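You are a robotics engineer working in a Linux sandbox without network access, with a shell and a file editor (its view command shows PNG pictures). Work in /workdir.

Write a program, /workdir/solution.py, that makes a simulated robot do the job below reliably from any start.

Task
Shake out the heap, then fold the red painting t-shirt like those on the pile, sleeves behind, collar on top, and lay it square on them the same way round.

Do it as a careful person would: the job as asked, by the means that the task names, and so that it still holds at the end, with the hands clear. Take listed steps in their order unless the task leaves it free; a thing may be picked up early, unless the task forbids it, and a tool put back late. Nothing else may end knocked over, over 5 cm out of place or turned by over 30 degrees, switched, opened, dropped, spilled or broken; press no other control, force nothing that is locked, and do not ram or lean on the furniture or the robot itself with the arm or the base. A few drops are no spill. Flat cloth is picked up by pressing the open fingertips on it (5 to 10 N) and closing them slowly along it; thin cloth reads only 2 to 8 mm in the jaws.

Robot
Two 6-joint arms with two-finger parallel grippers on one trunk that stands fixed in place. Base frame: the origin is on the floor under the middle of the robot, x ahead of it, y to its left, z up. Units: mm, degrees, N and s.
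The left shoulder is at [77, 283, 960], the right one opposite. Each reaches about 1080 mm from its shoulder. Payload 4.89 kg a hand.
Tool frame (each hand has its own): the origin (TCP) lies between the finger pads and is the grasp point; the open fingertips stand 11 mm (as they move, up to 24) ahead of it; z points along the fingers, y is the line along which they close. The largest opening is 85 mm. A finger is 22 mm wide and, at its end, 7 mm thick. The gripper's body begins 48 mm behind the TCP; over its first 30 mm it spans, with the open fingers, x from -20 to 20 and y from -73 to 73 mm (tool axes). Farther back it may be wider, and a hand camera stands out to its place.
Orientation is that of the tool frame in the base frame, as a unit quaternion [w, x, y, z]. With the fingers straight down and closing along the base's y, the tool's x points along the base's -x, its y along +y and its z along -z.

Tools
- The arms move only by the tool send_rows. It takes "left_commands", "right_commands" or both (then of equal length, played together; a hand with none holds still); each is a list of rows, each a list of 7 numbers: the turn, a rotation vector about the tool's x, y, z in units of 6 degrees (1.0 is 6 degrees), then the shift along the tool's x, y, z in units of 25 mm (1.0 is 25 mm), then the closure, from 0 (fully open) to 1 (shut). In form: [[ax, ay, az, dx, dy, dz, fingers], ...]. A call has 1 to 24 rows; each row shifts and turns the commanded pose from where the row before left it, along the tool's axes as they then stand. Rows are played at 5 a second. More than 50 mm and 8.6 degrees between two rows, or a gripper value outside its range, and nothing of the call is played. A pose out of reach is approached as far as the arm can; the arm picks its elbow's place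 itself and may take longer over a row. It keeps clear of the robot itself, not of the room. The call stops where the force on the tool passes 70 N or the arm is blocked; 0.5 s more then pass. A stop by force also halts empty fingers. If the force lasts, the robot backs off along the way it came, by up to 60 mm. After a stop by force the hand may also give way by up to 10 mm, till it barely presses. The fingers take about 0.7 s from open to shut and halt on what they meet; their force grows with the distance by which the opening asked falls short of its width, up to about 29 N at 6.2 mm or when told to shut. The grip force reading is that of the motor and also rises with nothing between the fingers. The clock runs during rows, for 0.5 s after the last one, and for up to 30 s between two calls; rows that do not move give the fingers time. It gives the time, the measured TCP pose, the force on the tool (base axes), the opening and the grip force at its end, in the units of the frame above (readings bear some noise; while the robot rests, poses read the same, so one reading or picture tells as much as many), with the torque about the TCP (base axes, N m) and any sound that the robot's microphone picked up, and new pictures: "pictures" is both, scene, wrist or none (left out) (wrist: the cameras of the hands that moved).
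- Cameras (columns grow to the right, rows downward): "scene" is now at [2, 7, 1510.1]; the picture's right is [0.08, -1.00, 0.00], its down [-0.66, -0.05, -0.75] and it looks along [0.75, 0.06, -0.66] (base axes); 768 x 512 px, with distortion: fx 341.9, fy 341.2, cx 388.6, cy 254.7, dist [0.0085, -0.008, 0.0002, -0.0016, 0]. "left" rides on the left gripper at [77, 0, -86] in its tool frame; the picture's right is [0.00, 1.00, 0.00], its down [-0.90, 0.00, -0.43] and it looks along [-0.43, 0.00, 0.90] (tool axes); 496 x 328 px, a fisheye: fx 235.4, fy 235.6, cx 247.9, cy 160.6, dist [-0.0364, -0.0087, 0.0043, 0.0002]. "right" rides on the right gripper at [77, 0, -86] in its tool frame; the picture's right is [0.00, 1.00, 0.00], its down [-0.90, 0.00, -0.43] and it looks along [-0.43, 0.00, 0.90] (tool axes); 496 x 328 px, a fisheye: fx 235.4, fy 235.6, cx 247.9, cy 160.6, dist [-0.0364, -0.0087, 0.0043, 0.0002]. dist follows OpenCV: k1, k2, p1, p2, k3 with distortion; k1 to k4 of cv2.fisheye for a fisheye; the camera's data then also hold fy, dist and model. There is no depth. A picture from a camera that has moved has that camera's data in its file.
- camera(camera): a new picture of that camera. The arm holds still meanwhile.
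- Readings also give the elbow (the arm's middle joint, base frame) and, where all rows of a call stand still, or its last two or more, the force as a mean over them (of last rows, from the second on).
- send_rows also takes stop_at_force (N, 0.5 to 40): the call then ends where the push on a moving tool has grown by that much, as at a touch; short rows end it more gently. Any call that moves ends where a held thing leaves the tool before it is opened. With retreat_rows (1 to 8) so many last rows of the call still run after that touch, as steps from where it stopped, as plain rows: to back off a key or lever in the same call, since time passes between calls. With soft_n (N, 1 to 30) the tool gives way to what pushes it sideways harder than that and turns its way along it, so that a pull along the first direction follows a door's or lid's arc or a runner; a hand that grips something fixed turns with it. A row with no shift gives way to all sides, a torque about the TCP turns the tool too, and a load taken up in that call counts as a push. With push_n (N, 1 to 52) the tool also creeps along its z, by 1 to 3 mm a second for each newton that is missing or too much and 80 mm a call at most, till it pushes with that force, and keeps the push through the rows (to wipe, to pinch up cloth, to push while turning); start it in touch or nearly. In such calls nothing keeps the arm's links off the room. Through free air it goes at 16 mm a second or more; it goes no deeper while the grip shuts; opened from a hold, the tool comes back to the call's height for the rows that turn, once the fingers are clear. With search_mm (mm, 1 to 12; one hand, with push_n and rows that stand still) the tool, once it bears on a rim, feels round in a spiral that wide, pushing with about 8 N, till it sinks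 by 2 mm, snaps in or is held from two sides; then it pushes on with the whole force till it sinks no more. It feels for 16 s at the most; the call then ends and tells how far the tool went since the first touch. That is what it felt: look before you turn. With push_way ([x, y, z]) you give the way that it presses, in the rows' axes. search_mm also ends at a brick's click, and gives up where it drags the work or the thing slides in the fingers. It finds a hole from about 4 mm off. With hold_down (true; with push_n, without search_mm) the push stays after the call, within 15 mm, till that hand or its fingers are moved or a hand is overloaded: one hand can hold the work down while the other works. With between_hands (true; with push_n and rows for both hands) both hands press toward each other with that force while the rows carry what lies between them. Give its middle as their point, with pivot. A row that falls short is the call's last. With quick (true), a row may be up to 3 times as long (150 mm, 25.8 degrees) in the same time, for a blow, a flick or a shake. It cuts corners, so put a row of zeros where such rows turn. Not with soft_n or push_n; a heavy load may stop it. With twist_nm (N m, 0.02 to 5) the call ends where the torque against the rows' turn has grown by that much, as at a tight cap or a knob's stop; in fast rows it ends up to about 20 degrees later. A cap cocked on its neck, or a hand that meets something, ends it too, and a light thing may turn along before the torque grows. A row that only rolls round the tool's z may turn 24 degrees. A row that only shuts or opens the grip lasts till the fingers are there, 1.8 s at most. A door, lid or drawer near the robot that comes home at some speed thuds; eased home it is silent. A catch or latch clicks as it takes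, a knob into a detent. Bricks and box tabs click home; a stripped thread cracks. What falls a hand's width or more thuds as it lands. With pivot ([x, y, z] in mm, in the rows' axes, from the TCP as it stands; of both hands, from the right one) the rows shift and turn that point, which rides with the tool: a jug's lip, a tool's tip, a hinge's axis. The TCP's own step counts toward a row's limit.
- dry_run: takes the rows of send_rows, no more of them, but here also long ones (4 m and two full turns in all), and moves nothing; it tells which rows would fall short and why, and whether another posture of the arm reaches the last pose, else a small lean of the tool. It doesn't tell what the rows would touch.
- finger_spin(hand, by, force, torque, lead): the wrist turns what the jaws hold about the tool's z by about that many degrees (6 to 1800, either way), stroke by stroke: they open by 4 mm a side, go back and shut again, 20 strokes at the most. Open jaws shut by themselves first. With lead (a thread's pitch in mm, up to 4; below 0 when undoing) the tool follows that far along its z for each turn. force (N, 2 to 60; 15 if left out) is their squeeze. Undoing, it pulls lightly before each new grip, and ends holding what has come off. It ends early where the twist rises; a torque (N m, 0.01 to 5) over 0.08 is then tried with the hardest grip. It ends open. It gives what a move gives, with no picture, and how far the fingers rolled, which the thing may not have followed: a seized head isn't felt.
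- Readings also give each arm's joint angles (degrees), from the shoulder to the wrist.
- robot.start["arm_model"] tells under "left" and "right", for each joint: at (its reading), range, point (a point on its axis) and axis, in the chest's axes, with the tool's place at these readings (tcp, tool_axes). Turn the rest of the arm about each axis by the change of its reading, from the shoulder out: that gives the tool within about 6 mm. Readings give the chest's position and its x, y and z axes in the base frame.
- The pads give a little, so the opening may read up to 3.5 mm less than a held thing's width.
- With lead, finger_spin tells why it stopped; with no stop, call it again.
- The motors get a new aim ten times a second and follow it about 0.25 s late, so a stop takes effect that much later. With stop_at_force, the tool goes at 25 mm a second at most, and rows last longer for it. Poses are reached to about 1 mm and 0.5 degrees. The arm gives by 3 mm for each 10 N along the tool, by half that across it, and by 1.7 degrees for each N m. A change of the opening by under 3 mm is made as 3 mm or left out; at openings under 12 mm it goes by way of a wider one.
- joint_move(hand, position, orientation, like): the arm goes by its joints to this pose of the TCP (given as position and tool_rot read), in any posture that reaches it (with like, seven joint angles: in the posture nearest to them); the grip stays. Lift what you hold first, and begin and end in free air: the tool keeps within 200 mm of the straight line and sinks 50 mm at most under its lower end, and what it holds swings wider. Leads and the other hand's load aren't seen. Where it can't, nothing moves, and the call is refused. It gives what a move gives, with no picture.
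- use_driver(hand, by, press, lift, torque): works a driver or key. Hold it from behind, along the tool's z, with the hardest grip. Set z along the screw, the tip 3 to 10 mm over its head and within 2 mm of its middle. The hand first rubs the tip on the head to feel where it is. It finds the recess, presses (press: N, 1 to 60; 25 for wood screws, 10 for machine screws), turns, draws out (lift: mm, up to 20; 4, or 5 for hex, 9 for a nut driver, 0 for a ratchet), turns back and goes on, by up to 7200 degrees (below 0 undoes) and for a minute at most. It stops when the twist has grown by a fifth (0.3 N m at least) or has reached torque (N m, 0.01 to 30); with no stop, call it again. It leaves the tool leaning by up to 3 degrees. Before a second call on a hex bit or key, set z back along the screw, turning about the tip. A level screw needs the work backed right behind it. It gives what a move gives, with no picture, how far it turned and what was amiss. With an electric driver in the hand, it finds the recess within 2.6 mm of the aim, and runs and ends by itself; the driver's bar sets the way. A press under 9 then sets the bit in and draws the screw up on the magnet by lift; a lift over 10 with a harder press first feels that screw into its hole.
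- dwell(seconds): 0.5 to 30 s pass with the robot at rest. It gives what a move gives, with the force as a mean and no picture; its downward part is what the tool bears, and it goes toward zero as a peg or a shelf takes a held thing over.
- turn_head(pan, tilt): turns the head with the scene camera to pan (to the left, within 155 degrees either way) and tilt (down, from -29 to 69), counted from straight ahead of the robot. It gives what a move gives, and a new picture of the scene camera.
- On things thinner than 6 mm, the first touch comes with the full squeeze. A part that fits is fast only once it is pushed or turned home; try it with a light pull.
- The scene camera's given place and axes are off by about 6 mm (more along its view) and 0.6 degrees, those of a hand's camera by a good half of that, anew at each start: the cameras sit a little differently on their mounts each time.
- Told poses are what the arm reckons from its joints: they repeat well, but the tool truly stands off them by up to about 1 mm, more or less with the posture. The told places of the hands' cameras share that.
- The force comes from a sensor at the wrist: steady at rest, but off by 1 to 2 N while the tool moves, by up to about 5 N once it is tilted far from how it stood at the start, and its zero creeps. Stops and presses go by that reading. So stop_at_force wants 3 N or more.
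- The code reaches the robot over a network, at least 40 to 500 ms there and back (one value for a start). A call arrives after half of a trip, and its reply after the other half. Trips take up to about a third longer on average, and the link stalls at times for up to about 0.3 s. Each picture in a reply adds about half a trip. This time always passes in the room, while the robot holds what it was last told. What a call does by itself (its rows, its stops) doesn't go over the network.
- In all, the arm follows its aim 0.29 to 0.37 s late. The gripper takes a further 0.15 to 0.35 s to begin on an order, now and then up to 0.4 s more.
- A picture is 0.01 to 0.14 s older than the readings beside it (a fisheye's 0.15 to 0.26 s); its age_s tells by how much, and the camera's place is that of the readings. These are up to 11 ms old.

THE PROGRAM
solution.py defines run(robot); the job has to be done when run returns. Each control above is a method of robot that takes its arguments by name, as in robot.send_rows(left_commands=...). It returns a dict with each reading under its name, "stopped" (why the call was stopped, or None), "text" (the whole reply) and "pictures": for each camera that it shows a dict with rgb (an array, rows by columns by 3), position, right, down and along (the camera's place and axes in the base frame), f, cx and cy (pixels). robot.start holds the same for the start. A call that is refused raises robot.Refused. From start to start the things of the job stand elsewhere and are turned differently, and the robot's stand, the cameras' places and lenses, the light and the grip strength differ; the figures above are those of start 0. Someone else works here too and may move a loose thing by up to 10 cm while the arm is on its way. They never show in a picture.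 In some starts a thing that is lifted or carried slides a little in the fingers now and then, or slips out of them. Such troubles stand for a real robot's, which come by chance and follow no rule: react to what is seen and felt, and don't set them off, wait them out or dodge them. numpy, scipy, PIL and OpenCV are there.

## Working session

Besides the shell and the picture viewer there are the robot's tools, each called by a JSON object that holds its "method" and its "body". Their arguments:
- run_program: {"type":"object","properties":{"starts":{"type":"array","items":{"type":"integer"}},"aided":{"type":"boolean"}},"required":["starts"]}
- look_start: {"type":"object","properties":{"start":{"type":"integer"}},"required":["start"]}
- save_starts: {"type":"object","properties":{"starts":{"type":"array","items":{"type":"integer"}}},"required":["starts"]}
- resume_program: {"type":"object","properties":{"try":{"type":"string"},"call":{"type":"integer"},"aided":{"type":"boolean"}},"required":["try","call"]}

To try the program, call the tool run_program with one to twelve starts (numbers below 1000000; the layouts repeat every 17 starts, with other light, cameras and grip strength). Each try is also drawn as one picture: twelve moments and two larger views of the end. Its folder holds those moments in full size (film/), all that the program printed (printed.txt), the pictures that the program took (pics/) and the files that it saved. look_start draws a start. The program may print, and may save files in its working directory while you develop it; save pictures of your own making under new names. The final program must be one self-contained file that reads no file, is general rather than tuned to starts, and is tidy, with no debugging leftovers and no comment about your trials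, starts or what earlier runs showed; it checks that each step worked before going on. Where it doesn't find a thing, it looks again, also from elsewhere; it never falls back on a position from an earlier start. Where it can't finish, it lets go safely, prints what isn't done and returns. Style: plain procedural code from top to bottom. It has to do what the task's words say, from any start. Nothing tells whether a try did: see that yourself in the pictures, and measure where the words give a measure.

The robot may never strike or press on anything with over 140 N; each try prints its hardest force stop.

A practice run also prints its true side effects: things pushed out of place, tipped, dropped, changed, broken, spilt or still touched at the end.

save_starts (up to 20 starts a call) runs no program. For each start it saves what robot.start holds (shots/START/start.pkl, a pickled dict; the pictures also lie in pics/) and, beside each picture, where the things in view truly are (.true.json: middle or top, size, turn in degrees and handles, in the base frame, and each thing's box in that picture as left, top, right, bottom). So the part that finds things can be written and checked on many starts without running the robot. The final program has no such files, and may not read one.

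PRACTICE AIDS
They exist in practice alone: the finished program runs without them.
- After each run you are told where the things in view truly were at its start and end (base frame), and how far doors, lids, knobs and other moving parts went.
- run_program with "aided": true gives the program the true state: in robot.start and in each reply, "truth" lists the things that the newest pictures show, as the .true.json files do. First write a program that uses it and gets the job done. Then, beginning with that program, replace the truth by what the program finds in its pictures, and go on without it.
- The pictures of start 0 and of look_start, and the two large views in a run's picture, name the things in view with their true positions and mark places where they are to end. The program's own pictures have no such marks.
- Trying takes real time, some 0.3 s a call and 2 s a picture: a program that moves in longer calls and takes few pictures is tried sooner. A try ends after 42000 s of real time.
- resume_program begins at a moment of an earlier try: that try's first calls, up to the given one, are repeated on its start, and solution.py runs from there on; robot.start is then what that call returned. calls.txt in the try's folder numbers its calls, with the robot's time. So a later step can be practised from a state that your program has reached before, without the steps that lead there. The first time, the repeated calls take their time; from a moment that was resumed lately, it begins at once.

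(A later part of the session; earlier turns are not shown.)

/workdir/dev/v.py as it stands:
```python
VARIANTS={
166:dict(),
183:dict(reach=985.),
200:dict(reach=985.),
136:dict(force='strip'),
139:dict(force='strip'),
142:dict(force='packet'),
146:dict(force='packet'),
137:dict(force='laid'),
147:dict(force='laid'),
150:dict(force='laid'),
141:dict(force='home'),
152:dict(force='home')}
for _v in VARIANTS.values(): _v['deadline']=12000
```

View /tmp/m.png

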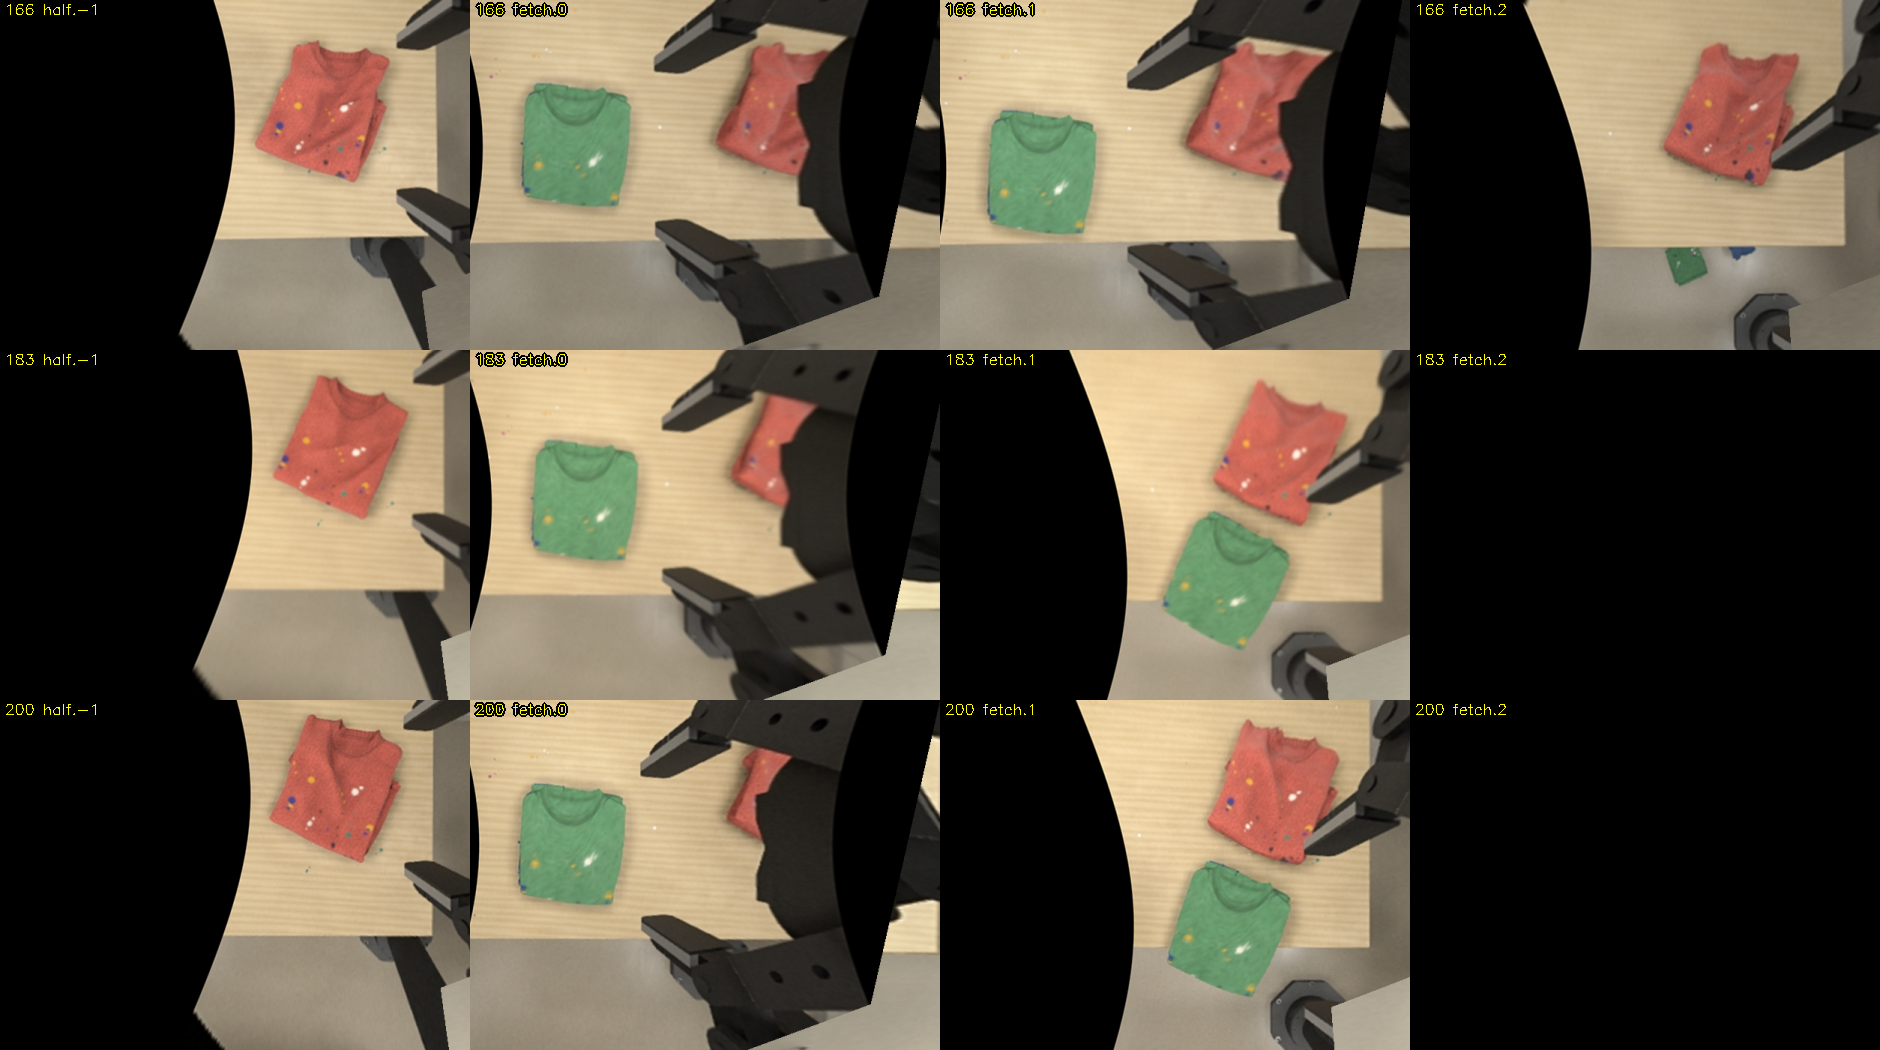

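```bash
cd /workdir/dev; wc -l a_base.py b_see.py c_steps.py z_dev.py v.py; cat a_base.py
```

```text
  304 a_base.py
  289 b_see.py
  770 c_steps.py
   58 z_dev.py
   14 v.py
 1435 total
"""Shake out the red t-shirt, fold it like those on the pile and lay it on them.

Plans are made in the table's frame: the origin is the near right corner of its
top, x runs to the wall, y to the left and z up. Millimetres and degrees.
"""
import cv2
import numpy as np
from scipy.spatial.transform import Rotation, Slerp

HANDS = ('left', 'right')
SIDE = {'left': 1, 'right': -1}
UP = np.array([0.0, 0.0, 1.0])
USUAL_TABLE_HEIGHT = 740.0      # first guess; the top is then felt with a finger
SHELF = (455.0, -15.0, 612.0)   # the arms keep out of the room beyond, left of and above this
PINCH_LIFT = (1.25, 1.25, 1.25, 7.5, 12.5)   # how a hand rises, row by row, as it shuts on cloth
STROKE = 28.0                   # how far the fingers stroke an edge that they have laid down
HEM = 350.0                     # about the width and the length of the t-shirt when it lies flat
BACK = 475.0
ATTEMPTS = 4
CELL = 2.0                      # size of a cell in views from above
GRID_X = np.arange(-130.0, 800.0, CELL)
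GRID_Y = np.arange(-160.0, 1300.0, CELL)

S = {}                          # the robot, its newest readings, the table's frame


class Trouble(Exception):
    """A step did not work."""


# ---------------------------------------------------------------- geometry

def way(angle):
    return np.array([np.cos(np.radians(angle)), np.sin(np.radians(angle)), 0.0])


def heading(vector):
    return float(np.degrees(np.arctan2(vector[1], vector[0])))


def wrap(angle):
    return (angle + 180.0) % 360.0 - 180.0


def length(vector):
    return float(np.linalg.norm(vector))


def unit(vector):
    return vector / (length(vector) + 1e-9)


def at(point, z):
    return np.array([point[0], point[1], z], float)


def down(yaw):
    """Fingers straight down, closing along yaw + 90, the camera facing along yaw."""
    return Rotation.from_euler('yz', [180.0, yaw], degrees=True)


def lean(toward, angle):
    """The turn that swings downward fingers toward a heading."""
    return Rotation.from_rotvec(way(toward - 90.0) * np.radians(angle))


def spin(angle):
    return Rotation.from_euler('z', angle, degrees=True)


def set_frame(angle, origin, depth):
    S.update(heading=angle, turn=spin(-angle), origin=np.array(origin, float), wall=depth)
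    S['base'] = {hand: in_frame([60.0, 420.0 * SIDE[hand], 960.0]) for hand in HANDS}


def in_frame(point):
    return S['turn'].apply(np.asarray(point, float) - S['origin'])


# ---------------------------------------------------------------- the arms

def pose(hand):
    w, x, y, z = S['now'][hand + '_tool_rot']
    return in_frame(S['now'][hand + '_position']), S['turn'] * Rotation.from_quat([x, y, z, w])


def split(rot):
    """An orientation as a lean from upright and a yaw."""
    fingers = rot.apply([0, 0, 1])
    tilt = lean(heading(fingers), np.degrees(np.arccos(np.clip(-fingers[2], -1.0, 1.0))))
    return tilt, heading((tilt.inv() * rot).apply([0, 1, 0])) - 90.0


def yaw_of(hand):
    return split(pose(hand)[1])[1]


def easy_yaw(hand, point):
    """The yaw at which the wrist is in the middle of its range."""
    return bearing(hand, point) + SIDE[hand] * np.degrees(np.arcsin(134.0 / max(distance(hand, point), 200.0)))


def bearing(hand, point):
    return heading(point - S['base'][hand])


def distance(hand, point):
    return length((point - S['base'][hand])[:2])


def finger_length(gap):
    """How far the fingertips stand ahead of the TCP at this opening."""
    return 11.0 + 0.935 * (np.sqrt(57.15 ** 2 - (gap / 2 - 4.9) ** 2) - 43.0)


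def arm_balls(hand, point, rot):
    """Balls (x, y, z, radius) that hold the arm in this pose; None if it is out of reach."""
    base, axes = S['base'][hand], rot.as_matrix()
    wrist = point - 242.0 * axes[:, 2] - base
    out = np.hypot(wrist[0], wrist[1])
    if out < 150.0:
        return None
    ahead = way(heading(wrist) + SIDE[hand] * np.degrees(np.arcsin(134.0 / out)))
    across = np.array([-ahead[1], ahead[0], 0.0])
    knuckle = wrist - 100.0 * unit(np.cross(axes[:, 2], across))
    r, z = knuckle @ ahead, knuckle[2]
    bend = (r * r + z * z - 425.0 ** 2 - 392.0 ** 2) / (2 * 425.0 * 392.0)
    if bend > np.cos(np.radians(20.0)):
        return None
    rise = np.arctan2(r, z) - np.arctan2(392.0 * np.sqrt(max(1 - bend ** 2, 0.0)), 425.0 + 392.0 * bend)
    elbow = 425.0 * (ahead * np.sin(rise) + UP * np.cos(rise))
    end = ahead * r + UP * z
    tool = point - base
    balls = [(elbow, 70), (elbow - SIDE[hand] * 138.0 * across, 75), (elbow * 0.67 + end * 0.33, 50),
             (elbow * 0.33 + end * 0.67, 50), (end, 65), (knuckle, 65), (wrist, 68),
             (tool - 165.0 * axes[:, 2], 45), (tool - 90.0 * axes[:, 2], 55), (tool + axes @ [77, 0, -100], 35)]
    return np.array([[*(base + centre), radius] for centre, radius in balls])


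def lean_to_reach(hand, point, rot):
    for angle in range(0, 75, 3):
        if arm_balls(hand, point, lean(bearing(hand, point), angle) * rot) is not None:
            return angle
    raise Trouble('a place is out of reach of the %s arm' % hand)


def kept_clear(hand, point, rot):
    """The nearest place to this one at which the arm stays off the robot, the shelf and the wall."""
    wrist = point - rot.apply([0, 0, 242.0])
    point = point + way(bearing(hand, wrist)) * max((282.0 if point[2] < 100.0 else 250.0) - distance(hand, wrist), 0.0)
    for _ in range(40):
        balls = arm_balls(hand, point, rot)
        if balls is None:
            break
        inside = balls[:, :3] - SHELF
        room = np.linalg.norm(np.minimum(inside, 0.0), axis=1) - balls[:, 3]
        worst = np.argmin(room)
        if np.max(balls[:, 0] + balls[:, 3]) > S['wall'] - 10.0:
            point = point - [8.0, 0.0, 0.0]
        elif room[worst] < 8.0:
            point = point - ([8.0, 0.0, 0.0] if inside[worst, 0] < inside[worst, 2] else [0.0, 0.0, 8.0])
        else:
            break
    return point


def handy_yaw(hand, point, closing):
    """Of the yaws that close along this heading, the one that suits the wrist best."""
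    middle = easy_yaw(hand, point)
    now = middle + wrap(yaw_of(hand) - middle)
    yaws = [middle + wrap(closing + side - middle) for side in (90.0, -90.0)]
    return min(yaws, key=lambda yaw: abs(yaw - now) + 0.3 * abs(yaw - middle) + 999 * (abs(yaw - middle) > 120))


def call(control, **arguments):
    try:
        reply = getattr(S['robot'], control)(**arguments)
    except S['robot'].Refused as refusal:
        S['now'].update(S['robot'].dwell(seconds=0.5))
        raise Trouble('the robot refused a move: %s' % refusal)
    S['now'].update(reply)
    dev_reply(control, arguments, reply)  #dev
    return reply


def between(hand, first, second, count):
    """Evenly spaced poses after the first up to the second; the wrist turns within its range."""
    (tilt, yaw), (last_tilt, last_yaw) = split(first[1]), split(second[1])
    easy, last_easy = easy_yaw(hand, first[0]), easy_yaw(hand, second[0])
    turn = wrap(last_yaw - last_easy) - wrap(yaw - easy) + wrap(last_easy - easy)
    tilts = Slerp([0, 1], Rotation.concatenate([tilt, last_tilt]))
    return [(first[0] + (second[0] - first[0]) * t, tilts(t) * down(yaw + turn * t), second[2])
            for t in np.arange(1, count + 1) / count]


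def rows_needed(hand, first, second, step, turn):
    third = between(hand, first, second, 3)[0][1]
    return int(np.ceil(max(length(second[0] - first[0]) / step,
                           3 * np.degrees((first[1].inv() * third).magnitude()) / turn, 1e-3)))


def commanded(hand):
    return (*pose(hand), S['closure'][hand])


def move(*legs, **options):
    """Play legs like dict(left=(point, rot, closure), right=..., step=mm a row, rows=at least).

    What a leg leaves out stays as it is. A tool leans outward where its arm would fall short.
    """
    hands = [hand for hand in HANDS if any(hand in leg for leg in legs)]
    paths = {hand: [commanded(hand)] for hand in hands}
    for leg in legs:
        goals = {}
        for hand in hands:
            given = tuple(leg.get(hand, ())) + (None,) * 3
            goals[hand] = tuple(old if new is None else new for old, new in zip(paths[hand][-1], given))
        step = leg.get('step', 45.0)
        turn = leg.get('turn', np.clip(step / 5.0, 8.0, 24.0))
        count = max([leg.get('rows', 1)] + [rows_needed(hand, paths[hand][-1], goals[hand], step, turn) for hand in hands])
        for hand in hands:
            paths[hand] += between(hand, paths[hand][-1], goals[hand], count)
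    for hand, path in paths.items():
        need = np.array([lean_to_reach(hand, point, rot) for point, rot, _ in path[1:]])
        index = np.arange(len(need))
        need = np.max(need - 6 * abs(index[:, None] - index), axis=1)
        for i, (point, rot, closure) in enumerate(path[1:]):
            rot = lean(bearing(hand, point), need[i]) * rot
            path[i + 1] = (kept_clear(hand, point, rot), rot, closure)
            dev_guard(hand, point, path[i + 1][0], need[i])  #dev
    return play(paths, **options)


def send(rows, pictures='none', **options):
    """Send rows of (turn in degrees, shift in mm, closure), both in the axes of each hand's tool."""
    commands = {hand + '_commands': [[*map(float, turn / 6.0), *map(float, shift / 25.0), float(closure)]
                                     for turn, shift, closure in each] for hand, each in rows.items()}
    if any(length(turn) > 8.5 or length(shift) > 49.7 for each in rows.values() for turn, shift, _ in each):
        options['quick'] = True
    for hand, each in rows.items():
        S['closure'][hand] = each[-1][2]
    reply = call('send_rows', pictures=pictures, **commands, **options)
    if reply['stopped'] and 'stop_at_force' not in options:
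        raise Trouble('a move was stopped: %s' % reply['stopped'])
    return reply


def play(paths, pictures='none', **options):
    """Send the paths in short calls; the last 14 rows go in one, so that a swing keeps its timing."""
    steps = {hand: path[:1] for hand, path in paths.items()}
    for i in range(1, len(next(iter(paths.values())))):
        count = max(rows_needed(hand, path[i - 1], path[i], 149.0, 25.3) for hand, path in paths.items())
        for hand, path in paths.items():
            steps[hand] += between(hand, path[i - 1], path[i], count)
    total = len(next(iter(steps.values())))
    first = 1
    for last in sorted(range(total, 1, -14)):
        rows = {}
        for hand in steps:
            poses = [commanded(hand)] + steps[hand][first:last]
            rows[hand] = [(np.degrees((old[1].inv() * new[1]).as_rotvec()), old[1].inv().apply(new[0] - old[0]), new[2])
                          for old, new in zip(poses, poses[1:])]
        reply = send(rows, pictures if last == total else 'none', **options)
        if reply['stopped']:
            break
        if any(length(pose(hand)[0] - steps[hand][last - 1][0]) > 20.0 for hand in steps):
            raise Trouble('an arm fell short')
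        first = last
    return reply


def closure_for(gap):
    return 1.0 - gap / 85.0


def parked():
    """A place for the right hand beside the table, out of the left arm's way."""
    base = S['base']['right']
    y = min(base[1], -230.0)
    point = np.array([base[0] + np.sqrt(max(420.0 ** 2 - (y - base[1]) ** 2, 0.0)), y, 270.0])
    return point, down(bearing('right', point) + 30.0), 0.0


def looking(hand, point, height, tilt=12.0):
    """The pose in which the hand's camera is over this point, as far as the arm reaches upright."""
    rot = lean(90.0 * SIDE[hand], tilt) * down(-90.0 * SIDE[hand])
    place = at(point, height) - rot.apply([77, 0, -86])
    outward = way(bearing(hand, place))
    place += outward * max(330.0 - distance(hand, place), 0.0)
    while arm_balls(hand, place, rot) is None and distance(hand, place) > 500.0:
        place -= outward * 10.0
    return place, rot, 0.0


def feel_height(point, guess):
    """The height of what lies at this point, felt with the left hand."""
    rot = down(-90.0)
    move(dict(left=(at(point, guess + 150.0), rot, closure_for(20.0)), step=110), dict(left=(at(point, guess + 55.0),), step=40))
    reply = move(dict(left=(at(point, guess - 12.0),), step=2.5), stop_at_force=4.0)
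    if not reply['stopped']:
        raise Trouble('felt nothing under the hand')
    return pose('left')[0][2] - finger_length(20.0)
```

```bash
cd /workdir/dev; cat b_see.py
```

```text
# ---------------------------------------------------------------- seeing

def tints(rgb):
    """Redness, yellowness and brightness, as logarithms so that shade changes them little."""
    logs = np.log(cv2.GaussianBlur(rgb.astype(np.float32), (0, 0), 0.7) + 6.0)
    return logs[..., 0] - logs[..., 1], logs[..., 1] - logs[..., 2], logs[..., 1]


def is_red(rgb):
    """Where a picture shows red. A colour cast shifts redness and yellowness alike, and shows on plain things."""
    red, yellow, _ = tints(rgb)
    lit = rgb[..., 0] > 25
    plain = lit & (abs(red - yellow + 0.1) < 0.2)
    cast = np.median(red[plain]) if plain.any() else 0.0
    return lit & (red - cast > 0.17) & (red - yellow > 0.22)


def disc(radius):
    size = 2 * int(round(radius / CELL)) + 1
    return cv2.getStructuringElement(cv2.MORPH_ELLIPSE, (size, size))


def morph(mask, operation, radius):
    return cv2.morphologyEx(mask.astype(np.uint8), operation, disc(radius)) > 0


def largest(mask):
    """The largest patch of the mask, with its holes filled."""
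    outlines = cv2.findContours(mask.astype(np.uint8), cv2.RETR_EXTERNAL, cv2.CHAIN_APPROX_NONE)[0]
    patch = np.zeros(mask.shape, np.uint8)
    if outlines:
        cv2.drawContours(patch, [max(outlines, key=cv2.contourArea)], -1, 1, -1)
    return patch > 0


def points(mask):
    return np.stack([GRID_X[rows], GRID_Y[columns], np.zeros(len(rows))], axis=1)


def from_above(picture, level):
    """The picture redrawn on the table's grid, true for things at this height; black where unseen."""
    axes = S['turn'].apply(np.array([picture['right'], picture['down'], picture['along']], float))
    camera = in_frame(picture['position'])
    dx, dy = (GRID_X - camera[0]).astype(np.float32)[:, None], (GRID_Y - camera[1]).astype(np.float32)
    x, y, z = [dx * float(axis[0]) + dy * float(axis[1]) + float((level - camera[2]) * axis[2]) for axis in axes]
    k = [float(value) for value in picture['dist']]
    if picture['model'] == 'fisheye':
        r = np.hypot(x, y) + 1e-6
        t = np.arctan2(r, z)
        t2 = t * t
        scale = t * (1 + t2 * (k[0] + t2 * (k[1] + t2 * (k[2] + t2 * k[3])))) / r
        u, v, seen = x * scale, y * scale, t < 1.05
    else:
        a, b = x / np.maximum(z, 1.0), y / np.maximum(z, 1.0)
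        r2 = np.minimum(a * a + b * b, 3.0)
        scale = 1 + r2 * (k[0] + r2 * (k[1] + r2 * k[4]))
        u = a * scale + 2 * k[2] * a * b + k[3] * (r2 + 2 * a * a)
        v = b * scale + k[2] * (r2 + 2 * b * b) + 2 * k[3] * a * b
        seen = r2 < 3.0
    columns = np.where(seen, picture['f'] * u + picture['cx'], -9).astype(np.float32)
    rows = np.where(seen, picture['fy'] * v + picture['cy'], -9).astype(np.float32)
    return cv2.remap(picture['rgb'], columns, rows, cv2.INTER_LINEAR)


def find_cloth(pictures, level=4.0):
    """The cells that the red shirt covers in any of these pictures."""
    red = np.any([is_red(from_above(picture, level)) for picture in pictures], axis=0)
    cloth = largest(morph(red, cv2.MORPH_CLOSE, 4.0))
    dev_cloth(pictures, level, cloth)  #dev
    if cloth.sum() * CELL ** 2 < 3000.0:
        raise Trouble('the red shirt is not in view')
    S['shirt'] = points(cloth).mean(axis=0)
    return cloth


def rim_on_table(picture, patch):
    """The outline of this patch of the scene picture, cast onto the table's height."""
    pixels = np.concatenate(cv2.findContours(patch, cv2.RETR_EXTERNAL, cv2.CHAIN_APPROX_NONE)[0]).astype(float)
    lens = np.array([[picture['f'], 0, picture['cx']], [0, picture['fy'], picture['cy']], [0, 0, 1]])
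    flat = cv2.undistortPoints(pixels, lens, np.asarray(picture['dist'], float))[:, 0]
    rays = flat[:, :1] * picture['right'] + flat[:, 1:] * picture['down'] + picture['along']
    return picture['position'] + rays * (USUAL_TABLE_HEIGHT - picture['position'][2]) / rays[:, 2:]


def densest(values, width):
    """The largest group of these values that lie within this width."""
    values = np.append(np.sort(values), np.inf)
    ends = np.searchsorted(values, values + width)
    first = np.argmax(ends - np.arange(len(values)))
    return values[first:ends[first]]


def find_table(picture):
    """The heading, near right corner and depth of the table under the red heap, or None."""
    heap = largest(is_red(picture['rgb'])).astype(np.uint8)
    if heap.sum() < 300:
        return None
    red, yellow, light = tints(cv2.GaussianBlur(picture['rgb'], (0, 0), 1.2))
    ring = cv2.dilate(heap, np.ones((61, 61), np.uint8)) > cv2.dilate(heap, np.ones((21, 21), np.uint8))
    ring &= yellow >= np.median(yellow[ring])
    red, yellow, shade = [each - np.median(each[ring]) for each in (red, yellow, light)]
    top = (abs(red) < 0.07) & (yellow > -0.11) & (yellow < 0.15) & (shade > -0.6)
    top &= np.hypot(*np.gradient(cv2.GaussianBlur(light, (0, 0), 1.0))) < 0.016
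    count, patches = cv2.connectedComponents(cv2.morphologyEx(top.astype(np.uint8), cv2.MORPH_OPEN, np.ones((5, 5), np.uint8)))
    by_heap = np.bincount(patches[ring], minlength=count) > 0.05 * ring.sum()
    top = cv2.dilate((by_heap[patches] & (patches > 0)).astype(np.uint8), np.ones((7, 7), np.uint8))
    if top.sum() < 6000:
        return None
    rim, heap = rim_on_table(picture, top), rim_on_table(picture, heap).mean(axis=0)
    rim = rim[np.linalg.norm(rim - heap, axis=1) < 900.0] - heap
    fits = []
    for angle in np.arange(-70.0, 15.0, 0.25):
        x, y = rim @ way(angle), rim @ way(angle + 90.0)
        edges = densest(x[x < 0.0], 10.0), densest(x[x > 0.0], 16.0), densest(y[y < 0.0], 10.0)
        fits.append((sum(map(len, edges)), angle, edges))
    _, angle, edges = max(fits, key=lambda fit: fit[0])
    if min(map(len, edges)) < 25:
        return None
    near, far, right = map(np.median, edges)
    if not 600.0 < far - near < 1000.0:
        return None
    return angle, heap + way(angle) * near + way(angle + 90.0) * right, far - near


def rectangle(cells):
    """The middle, heading, length and width of the rectangle that fits these cells best."""
    angle = float(np.degrees(np.angle(-np.sum(((cells - cells.mean(axis=0)) @ [1, 1j, 0]) ** 4)))) / 4
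    x, y = [np.percentile(cells @ way(angle + turn), [0.4, 99.6]) for turn in (0.0, 90.0)]
    return way(angle) * x.mean() + way(angle + 90.0) * y.mean(), angle, np.ptp(x) + CELL, np.ptp(y) + CELL


def find_pile(picture, level):
    """The top shirt of the pile: middle, heading of the collar (and if that shows clearly), length and width; or None."""
    view = from_above(picture, level)
    red, yellow, light = tints(view)
    seen = on_table(morph(view.max(axis=2) > 20, cv2.MORPH_ERODE, 4.0))
    if seen.sum() < 9000:
        return None
    dyed = seen & (abs(red - yellow - np.median((red - yellow)[seen])) > 0.3) & ~is_red(view)
    pile = largest(morph(dyed, cv2.MORPH_OPEN, 10.0))
    if pile.sum() * CELL ** 2 < 20000.0:
        return None
    tint = np.median(red[pile]), np.median(yellow[pile])
    alike = morph(pile, cv2.MORPH_DILATE, 90.0) & (view.max(axis=2) > 20) & (np.hypot(red - tint[0], yellow - tint[1]) < 0.25)
    top = largest(morph(morph(alike, cv2.MORPH_CLOSE, 6.0), cv2.MORPH_OPEN, 6.0))
    middle, angle, along, across = rectangle(points(top))
    inner = morph(top, cv2.MORPH_ERODE, 12.0) & morph(alike, cv2.MORPH_ERODE, 6.0)
    seams = cv2.morphologyEx(cv2.GaussianBlur(light, (0, 0), 1.5), cv2.MORPH_BLACKHAT, disc(16.0))[inner]
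    cells = points(inner) - middle
    ends = []
    for turn in (0.0, 90.0, 180.0, 270.0):
        size = (along, across) if turn % 180.0 == 0 else (across, along)
        neck = (cells @ way(angle + turn) > size[0] / 2 - 85.0) & (abs(cells @ way(angle + turn + 90.0)) < 70.0)
        ends.append((np.mean(seams[neck]) if neck.any() else 0.0, wrap(angle + turn), size))
    (second, _, _), (best, angle, size) = sorted(ends)[-2:]
    dev_log('pile', middle.round(), angle, np.round(size), [round(float(e[0]), 3) for e in ends], round(top.sum() * CELL ** 2 / size[0] / size[1], 2))  #dev
    return dict(middle=middle, angle=angle, clear=best > 1.4 * second, length=size[0], width=size[1], tint=tint)


def off_pile(cells):
    """How far these points lie outside the pile's outline; below zero on it."""
    pile = S['pile']
    return np.maximum(abs((cells - pile['middle']) @ way(pile['angle'])) - pile['length'] / 2,
                      abs((cells - pile['middle']) @ way(pile['angle'] + 90.0)) - pile['width'] / 2)


def pile_showing(picture, cloth):
    """The area of the pile's top shirt that shows well outside the red one."""
    view = from_above(picture, S['pile_top'] - 5.0)
    red, yellow, _ = tints(view)
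    alike = (view.max(axis=2) > 20) & (np.hypot(red - S['pile']['tint'][0], yellow - S['pile']['tint'][1]) < 0.25)
    return np.sum(alike & morph(cloth, cv2.MORPH_DILATE, 80.0) & ~morph(cloth, cv2.MORPH_DILATE, 14.0)) * CELL ** 2


def beyond(point, angle):
    """The cells that lie beyond this point toward this heading."""
    ahead = way(angle)
    return (GRID_X[:, None] - point[0]) * ahead[0] + (GRID_Y - point[1]) * ahead[1] > 0


def on_table(cloth):
    return cloth & (GRID_X[:, None] > 8.0) & (GRID_Y > 8.0)


def corner(cloth, angle):
    """The cloth's farthest point toward this heading, and the heading in which that part points."""
    cells = points(cloth)
    reach = cells @ way(angle)
    tip = cells[reach > reach.max() - 4.0].mean(axis=0)
    near = cells[np.linalg.norm(cells - tip, axis=1) < 60.0]
    return tip, heading(tip - near.mean(axis=0))


def loose_end(cloth):
    """The end of the largest part that sticks out of a heap, and its heading."""
    cells = points(cloth)
    body = morph(cloth, cv2.MORPH_OPEN, 50.0)
    lobe = largest(morph(cloth & ~body, cv2.MORPH_OPEN, 8.0))
    if not body.any() or lobe.sum() * CELL ** 2 < 500.0:
        middle = cells.mean(axis=0)
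        return corner(cloth, heading(cells[np.argmax(np.linalg.norm(cells - middle, axis=1))] - middle))
    part = points(lobe)
    middle = part.mean(axis=0)
    angle = heading(middle - cells[np.linalg.norm(cells - middle, axis=1) < 110.0].mean(axis=0))
    return middle + way(angle) * np.percentile((part - middle) @ way(angle), 98), angle


def far_edge(cloth):
    """The left and right corner of the cloth's far edge, and how far out and left of that edge's middle its cells lie."""
    left, right = corner(cloth, 45.0)[0], corner(cloth, -45.0)[0]
    cells, angle = points(cloth) - (left + right) / 2, heading(left - right)
    return left, right, cells @ way(angle - 90.0), cells @ way(angle)


def hem_corners(cloth):
    """The left and right corner of the hem, if it lies open at the far side; else None."""
    left, right, out, across = far_edge(cloth)
    width = length(left - right)
    inside = np.sum((out > -170.0) & (out < 5.0) & (abs(across) < width / 2 + 5.0))
    match = inside / (np.sum(out > -170.0) + width * 170.0 / CELL ** 2 - inside + 1.0)
    dev_log('hem', left.round(), right.round(), round(width), round(match, 2))  #dev
    return (left, right) if 0.8 * HEM < width < 1.07 * HEM and match > 0.84 else None


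def sleeve_side(cloth):
    """On which side a sleeve lies at the far edge of a shirt that was swung out: 1 is left, -1 right."""
    left, right, out, across = far_edge(cloth)
    if length(left - right) > HEM:
        # The shirt lies sideways: the notch of the armpit is close to the sleeve.
        armpit = min(range(-145, 146, 10), key=lambda y: np.max(out[abs(across - y) < 6.0], initial=-999.0))
        return 1 if armpit > 0 else -1
    # It hung by a diagonal: the collar bulges out on one side, and the free sleeve points to the other.
    y = points(cloth)[:, 1]
    middle = np.mean(np.percentile(y, [0.2, 99.8]))
    return 1 if corner(cloth, 0.0)[0][1] - middle > 3.0 * (y.mean() - middle) else -1


def paint_spots(pictures, cloth):
    """How many light spots of paint show on the cloth; they are on the shirt's front."""
    inner = morph(cloth, cv2.MORPH_ERODE, 14.0)
    counts = []
    for picture in pictures:
        view = from_above(picture, 4.0)
        red, light = is_red(view), tints(view)[2]
        if np.sum(inner & red) > 500:
            spots = inner & largest(red) & ~red & (light > np.median(light[inner & red]) + 0.35)
            sizes = cv2.connectedComponentsWithStats(spots.astype(np.uint8))[2][1:, 4] * CELL ** 2
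            counts.append(int(np.sum((sizes > 12.0) & (sizes < 900.0))))
    return max(counts, default=0)


def measure(cloth, angle, skip=0.0):
    """A lengthwise cloth that points about this way: the middle of its near end, its heading and
    length, and its left and right edge in slices of 10 mm (distance along, left, right).
    The share skip of its length, at the near end, has no say in where its middle line runs."""
    cells = points(cloth)
    origin = cells.mean(axis=0)
    for last in (False, False, True):
        along, across = (cells - origin) @ way(angle), (cells - origin) @ way(angle + 90.0)
        middle = along[abs(across) < 80.0]
        near, far = np.percentile(middle, 0.5) - CELL, np.percentile(middle, 99.5) + CELL
        slices = np.array([(x - near, np.max(edge), np.min(edge)) for x in np.arange(near + 15.0, far - 10.0, 10.0)
                           for edge in [across[abs(along - x) < 5.0]] if len(edge)])
        origin = origin + way(angle) * near
        if last:
            return origin, angle, far - near, slices
        slices = slices[int(skip * len(slices)):]
        x, y = slices[:, 0], slices[:, 1:].mean(axis=1)
        i, j = np.triu_indices(len(x), len(x) // 3)
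        slope = np.median((y[j] - y[i]) / (x[j] - x[i]))
        origin = origin + way(angle + 90.0) * np.median(y - slope * x)
        angle += np.degrees(np.arctan(slope))


def cloth_shift(picture, cloth, point, level):
    """By how much the outline round this point has to be shifted to match a closer picture,
    and the share of the point's surroundings that the cloth covers in that picture."""
    row, column = np.searchsorted(GRID_X, point[0]), np.searchsorted(GRID_Y, point[1])
    red = is_red(from_above(picture, level))
    wide = np.pad(red | largest(red), 40)[row + 12:row + 69, column + 12:column + 69].astype(np.float32)
    patch = np.pad(cloth, 40)[row + 20:row + 61, column + 20:column + 61].astype(np.float32)
    steps = np.arange(-8, 9)
    misfit = cv2.matchTemplate(wide, patch, cv2.TM_SQDIFF) / patch.size
    i, j = np.unravel_index(np.argmin(misfit + 0.0007 * (steps[:, None] ** 2 + steps ** 2)), misfit.shape)
    dev_log('shift', steps[i] * CELL, steps[j] * CELL, round(float(misfit[i, j]), 3), round(float(wide[10:47, 10:47].mean()), 2))  #dev
    return np.array([steps[i], steps[j], 0.0]) * CELL * (misfit[i, j] < 0.4), wide[10:47, 10:47].mean()
```

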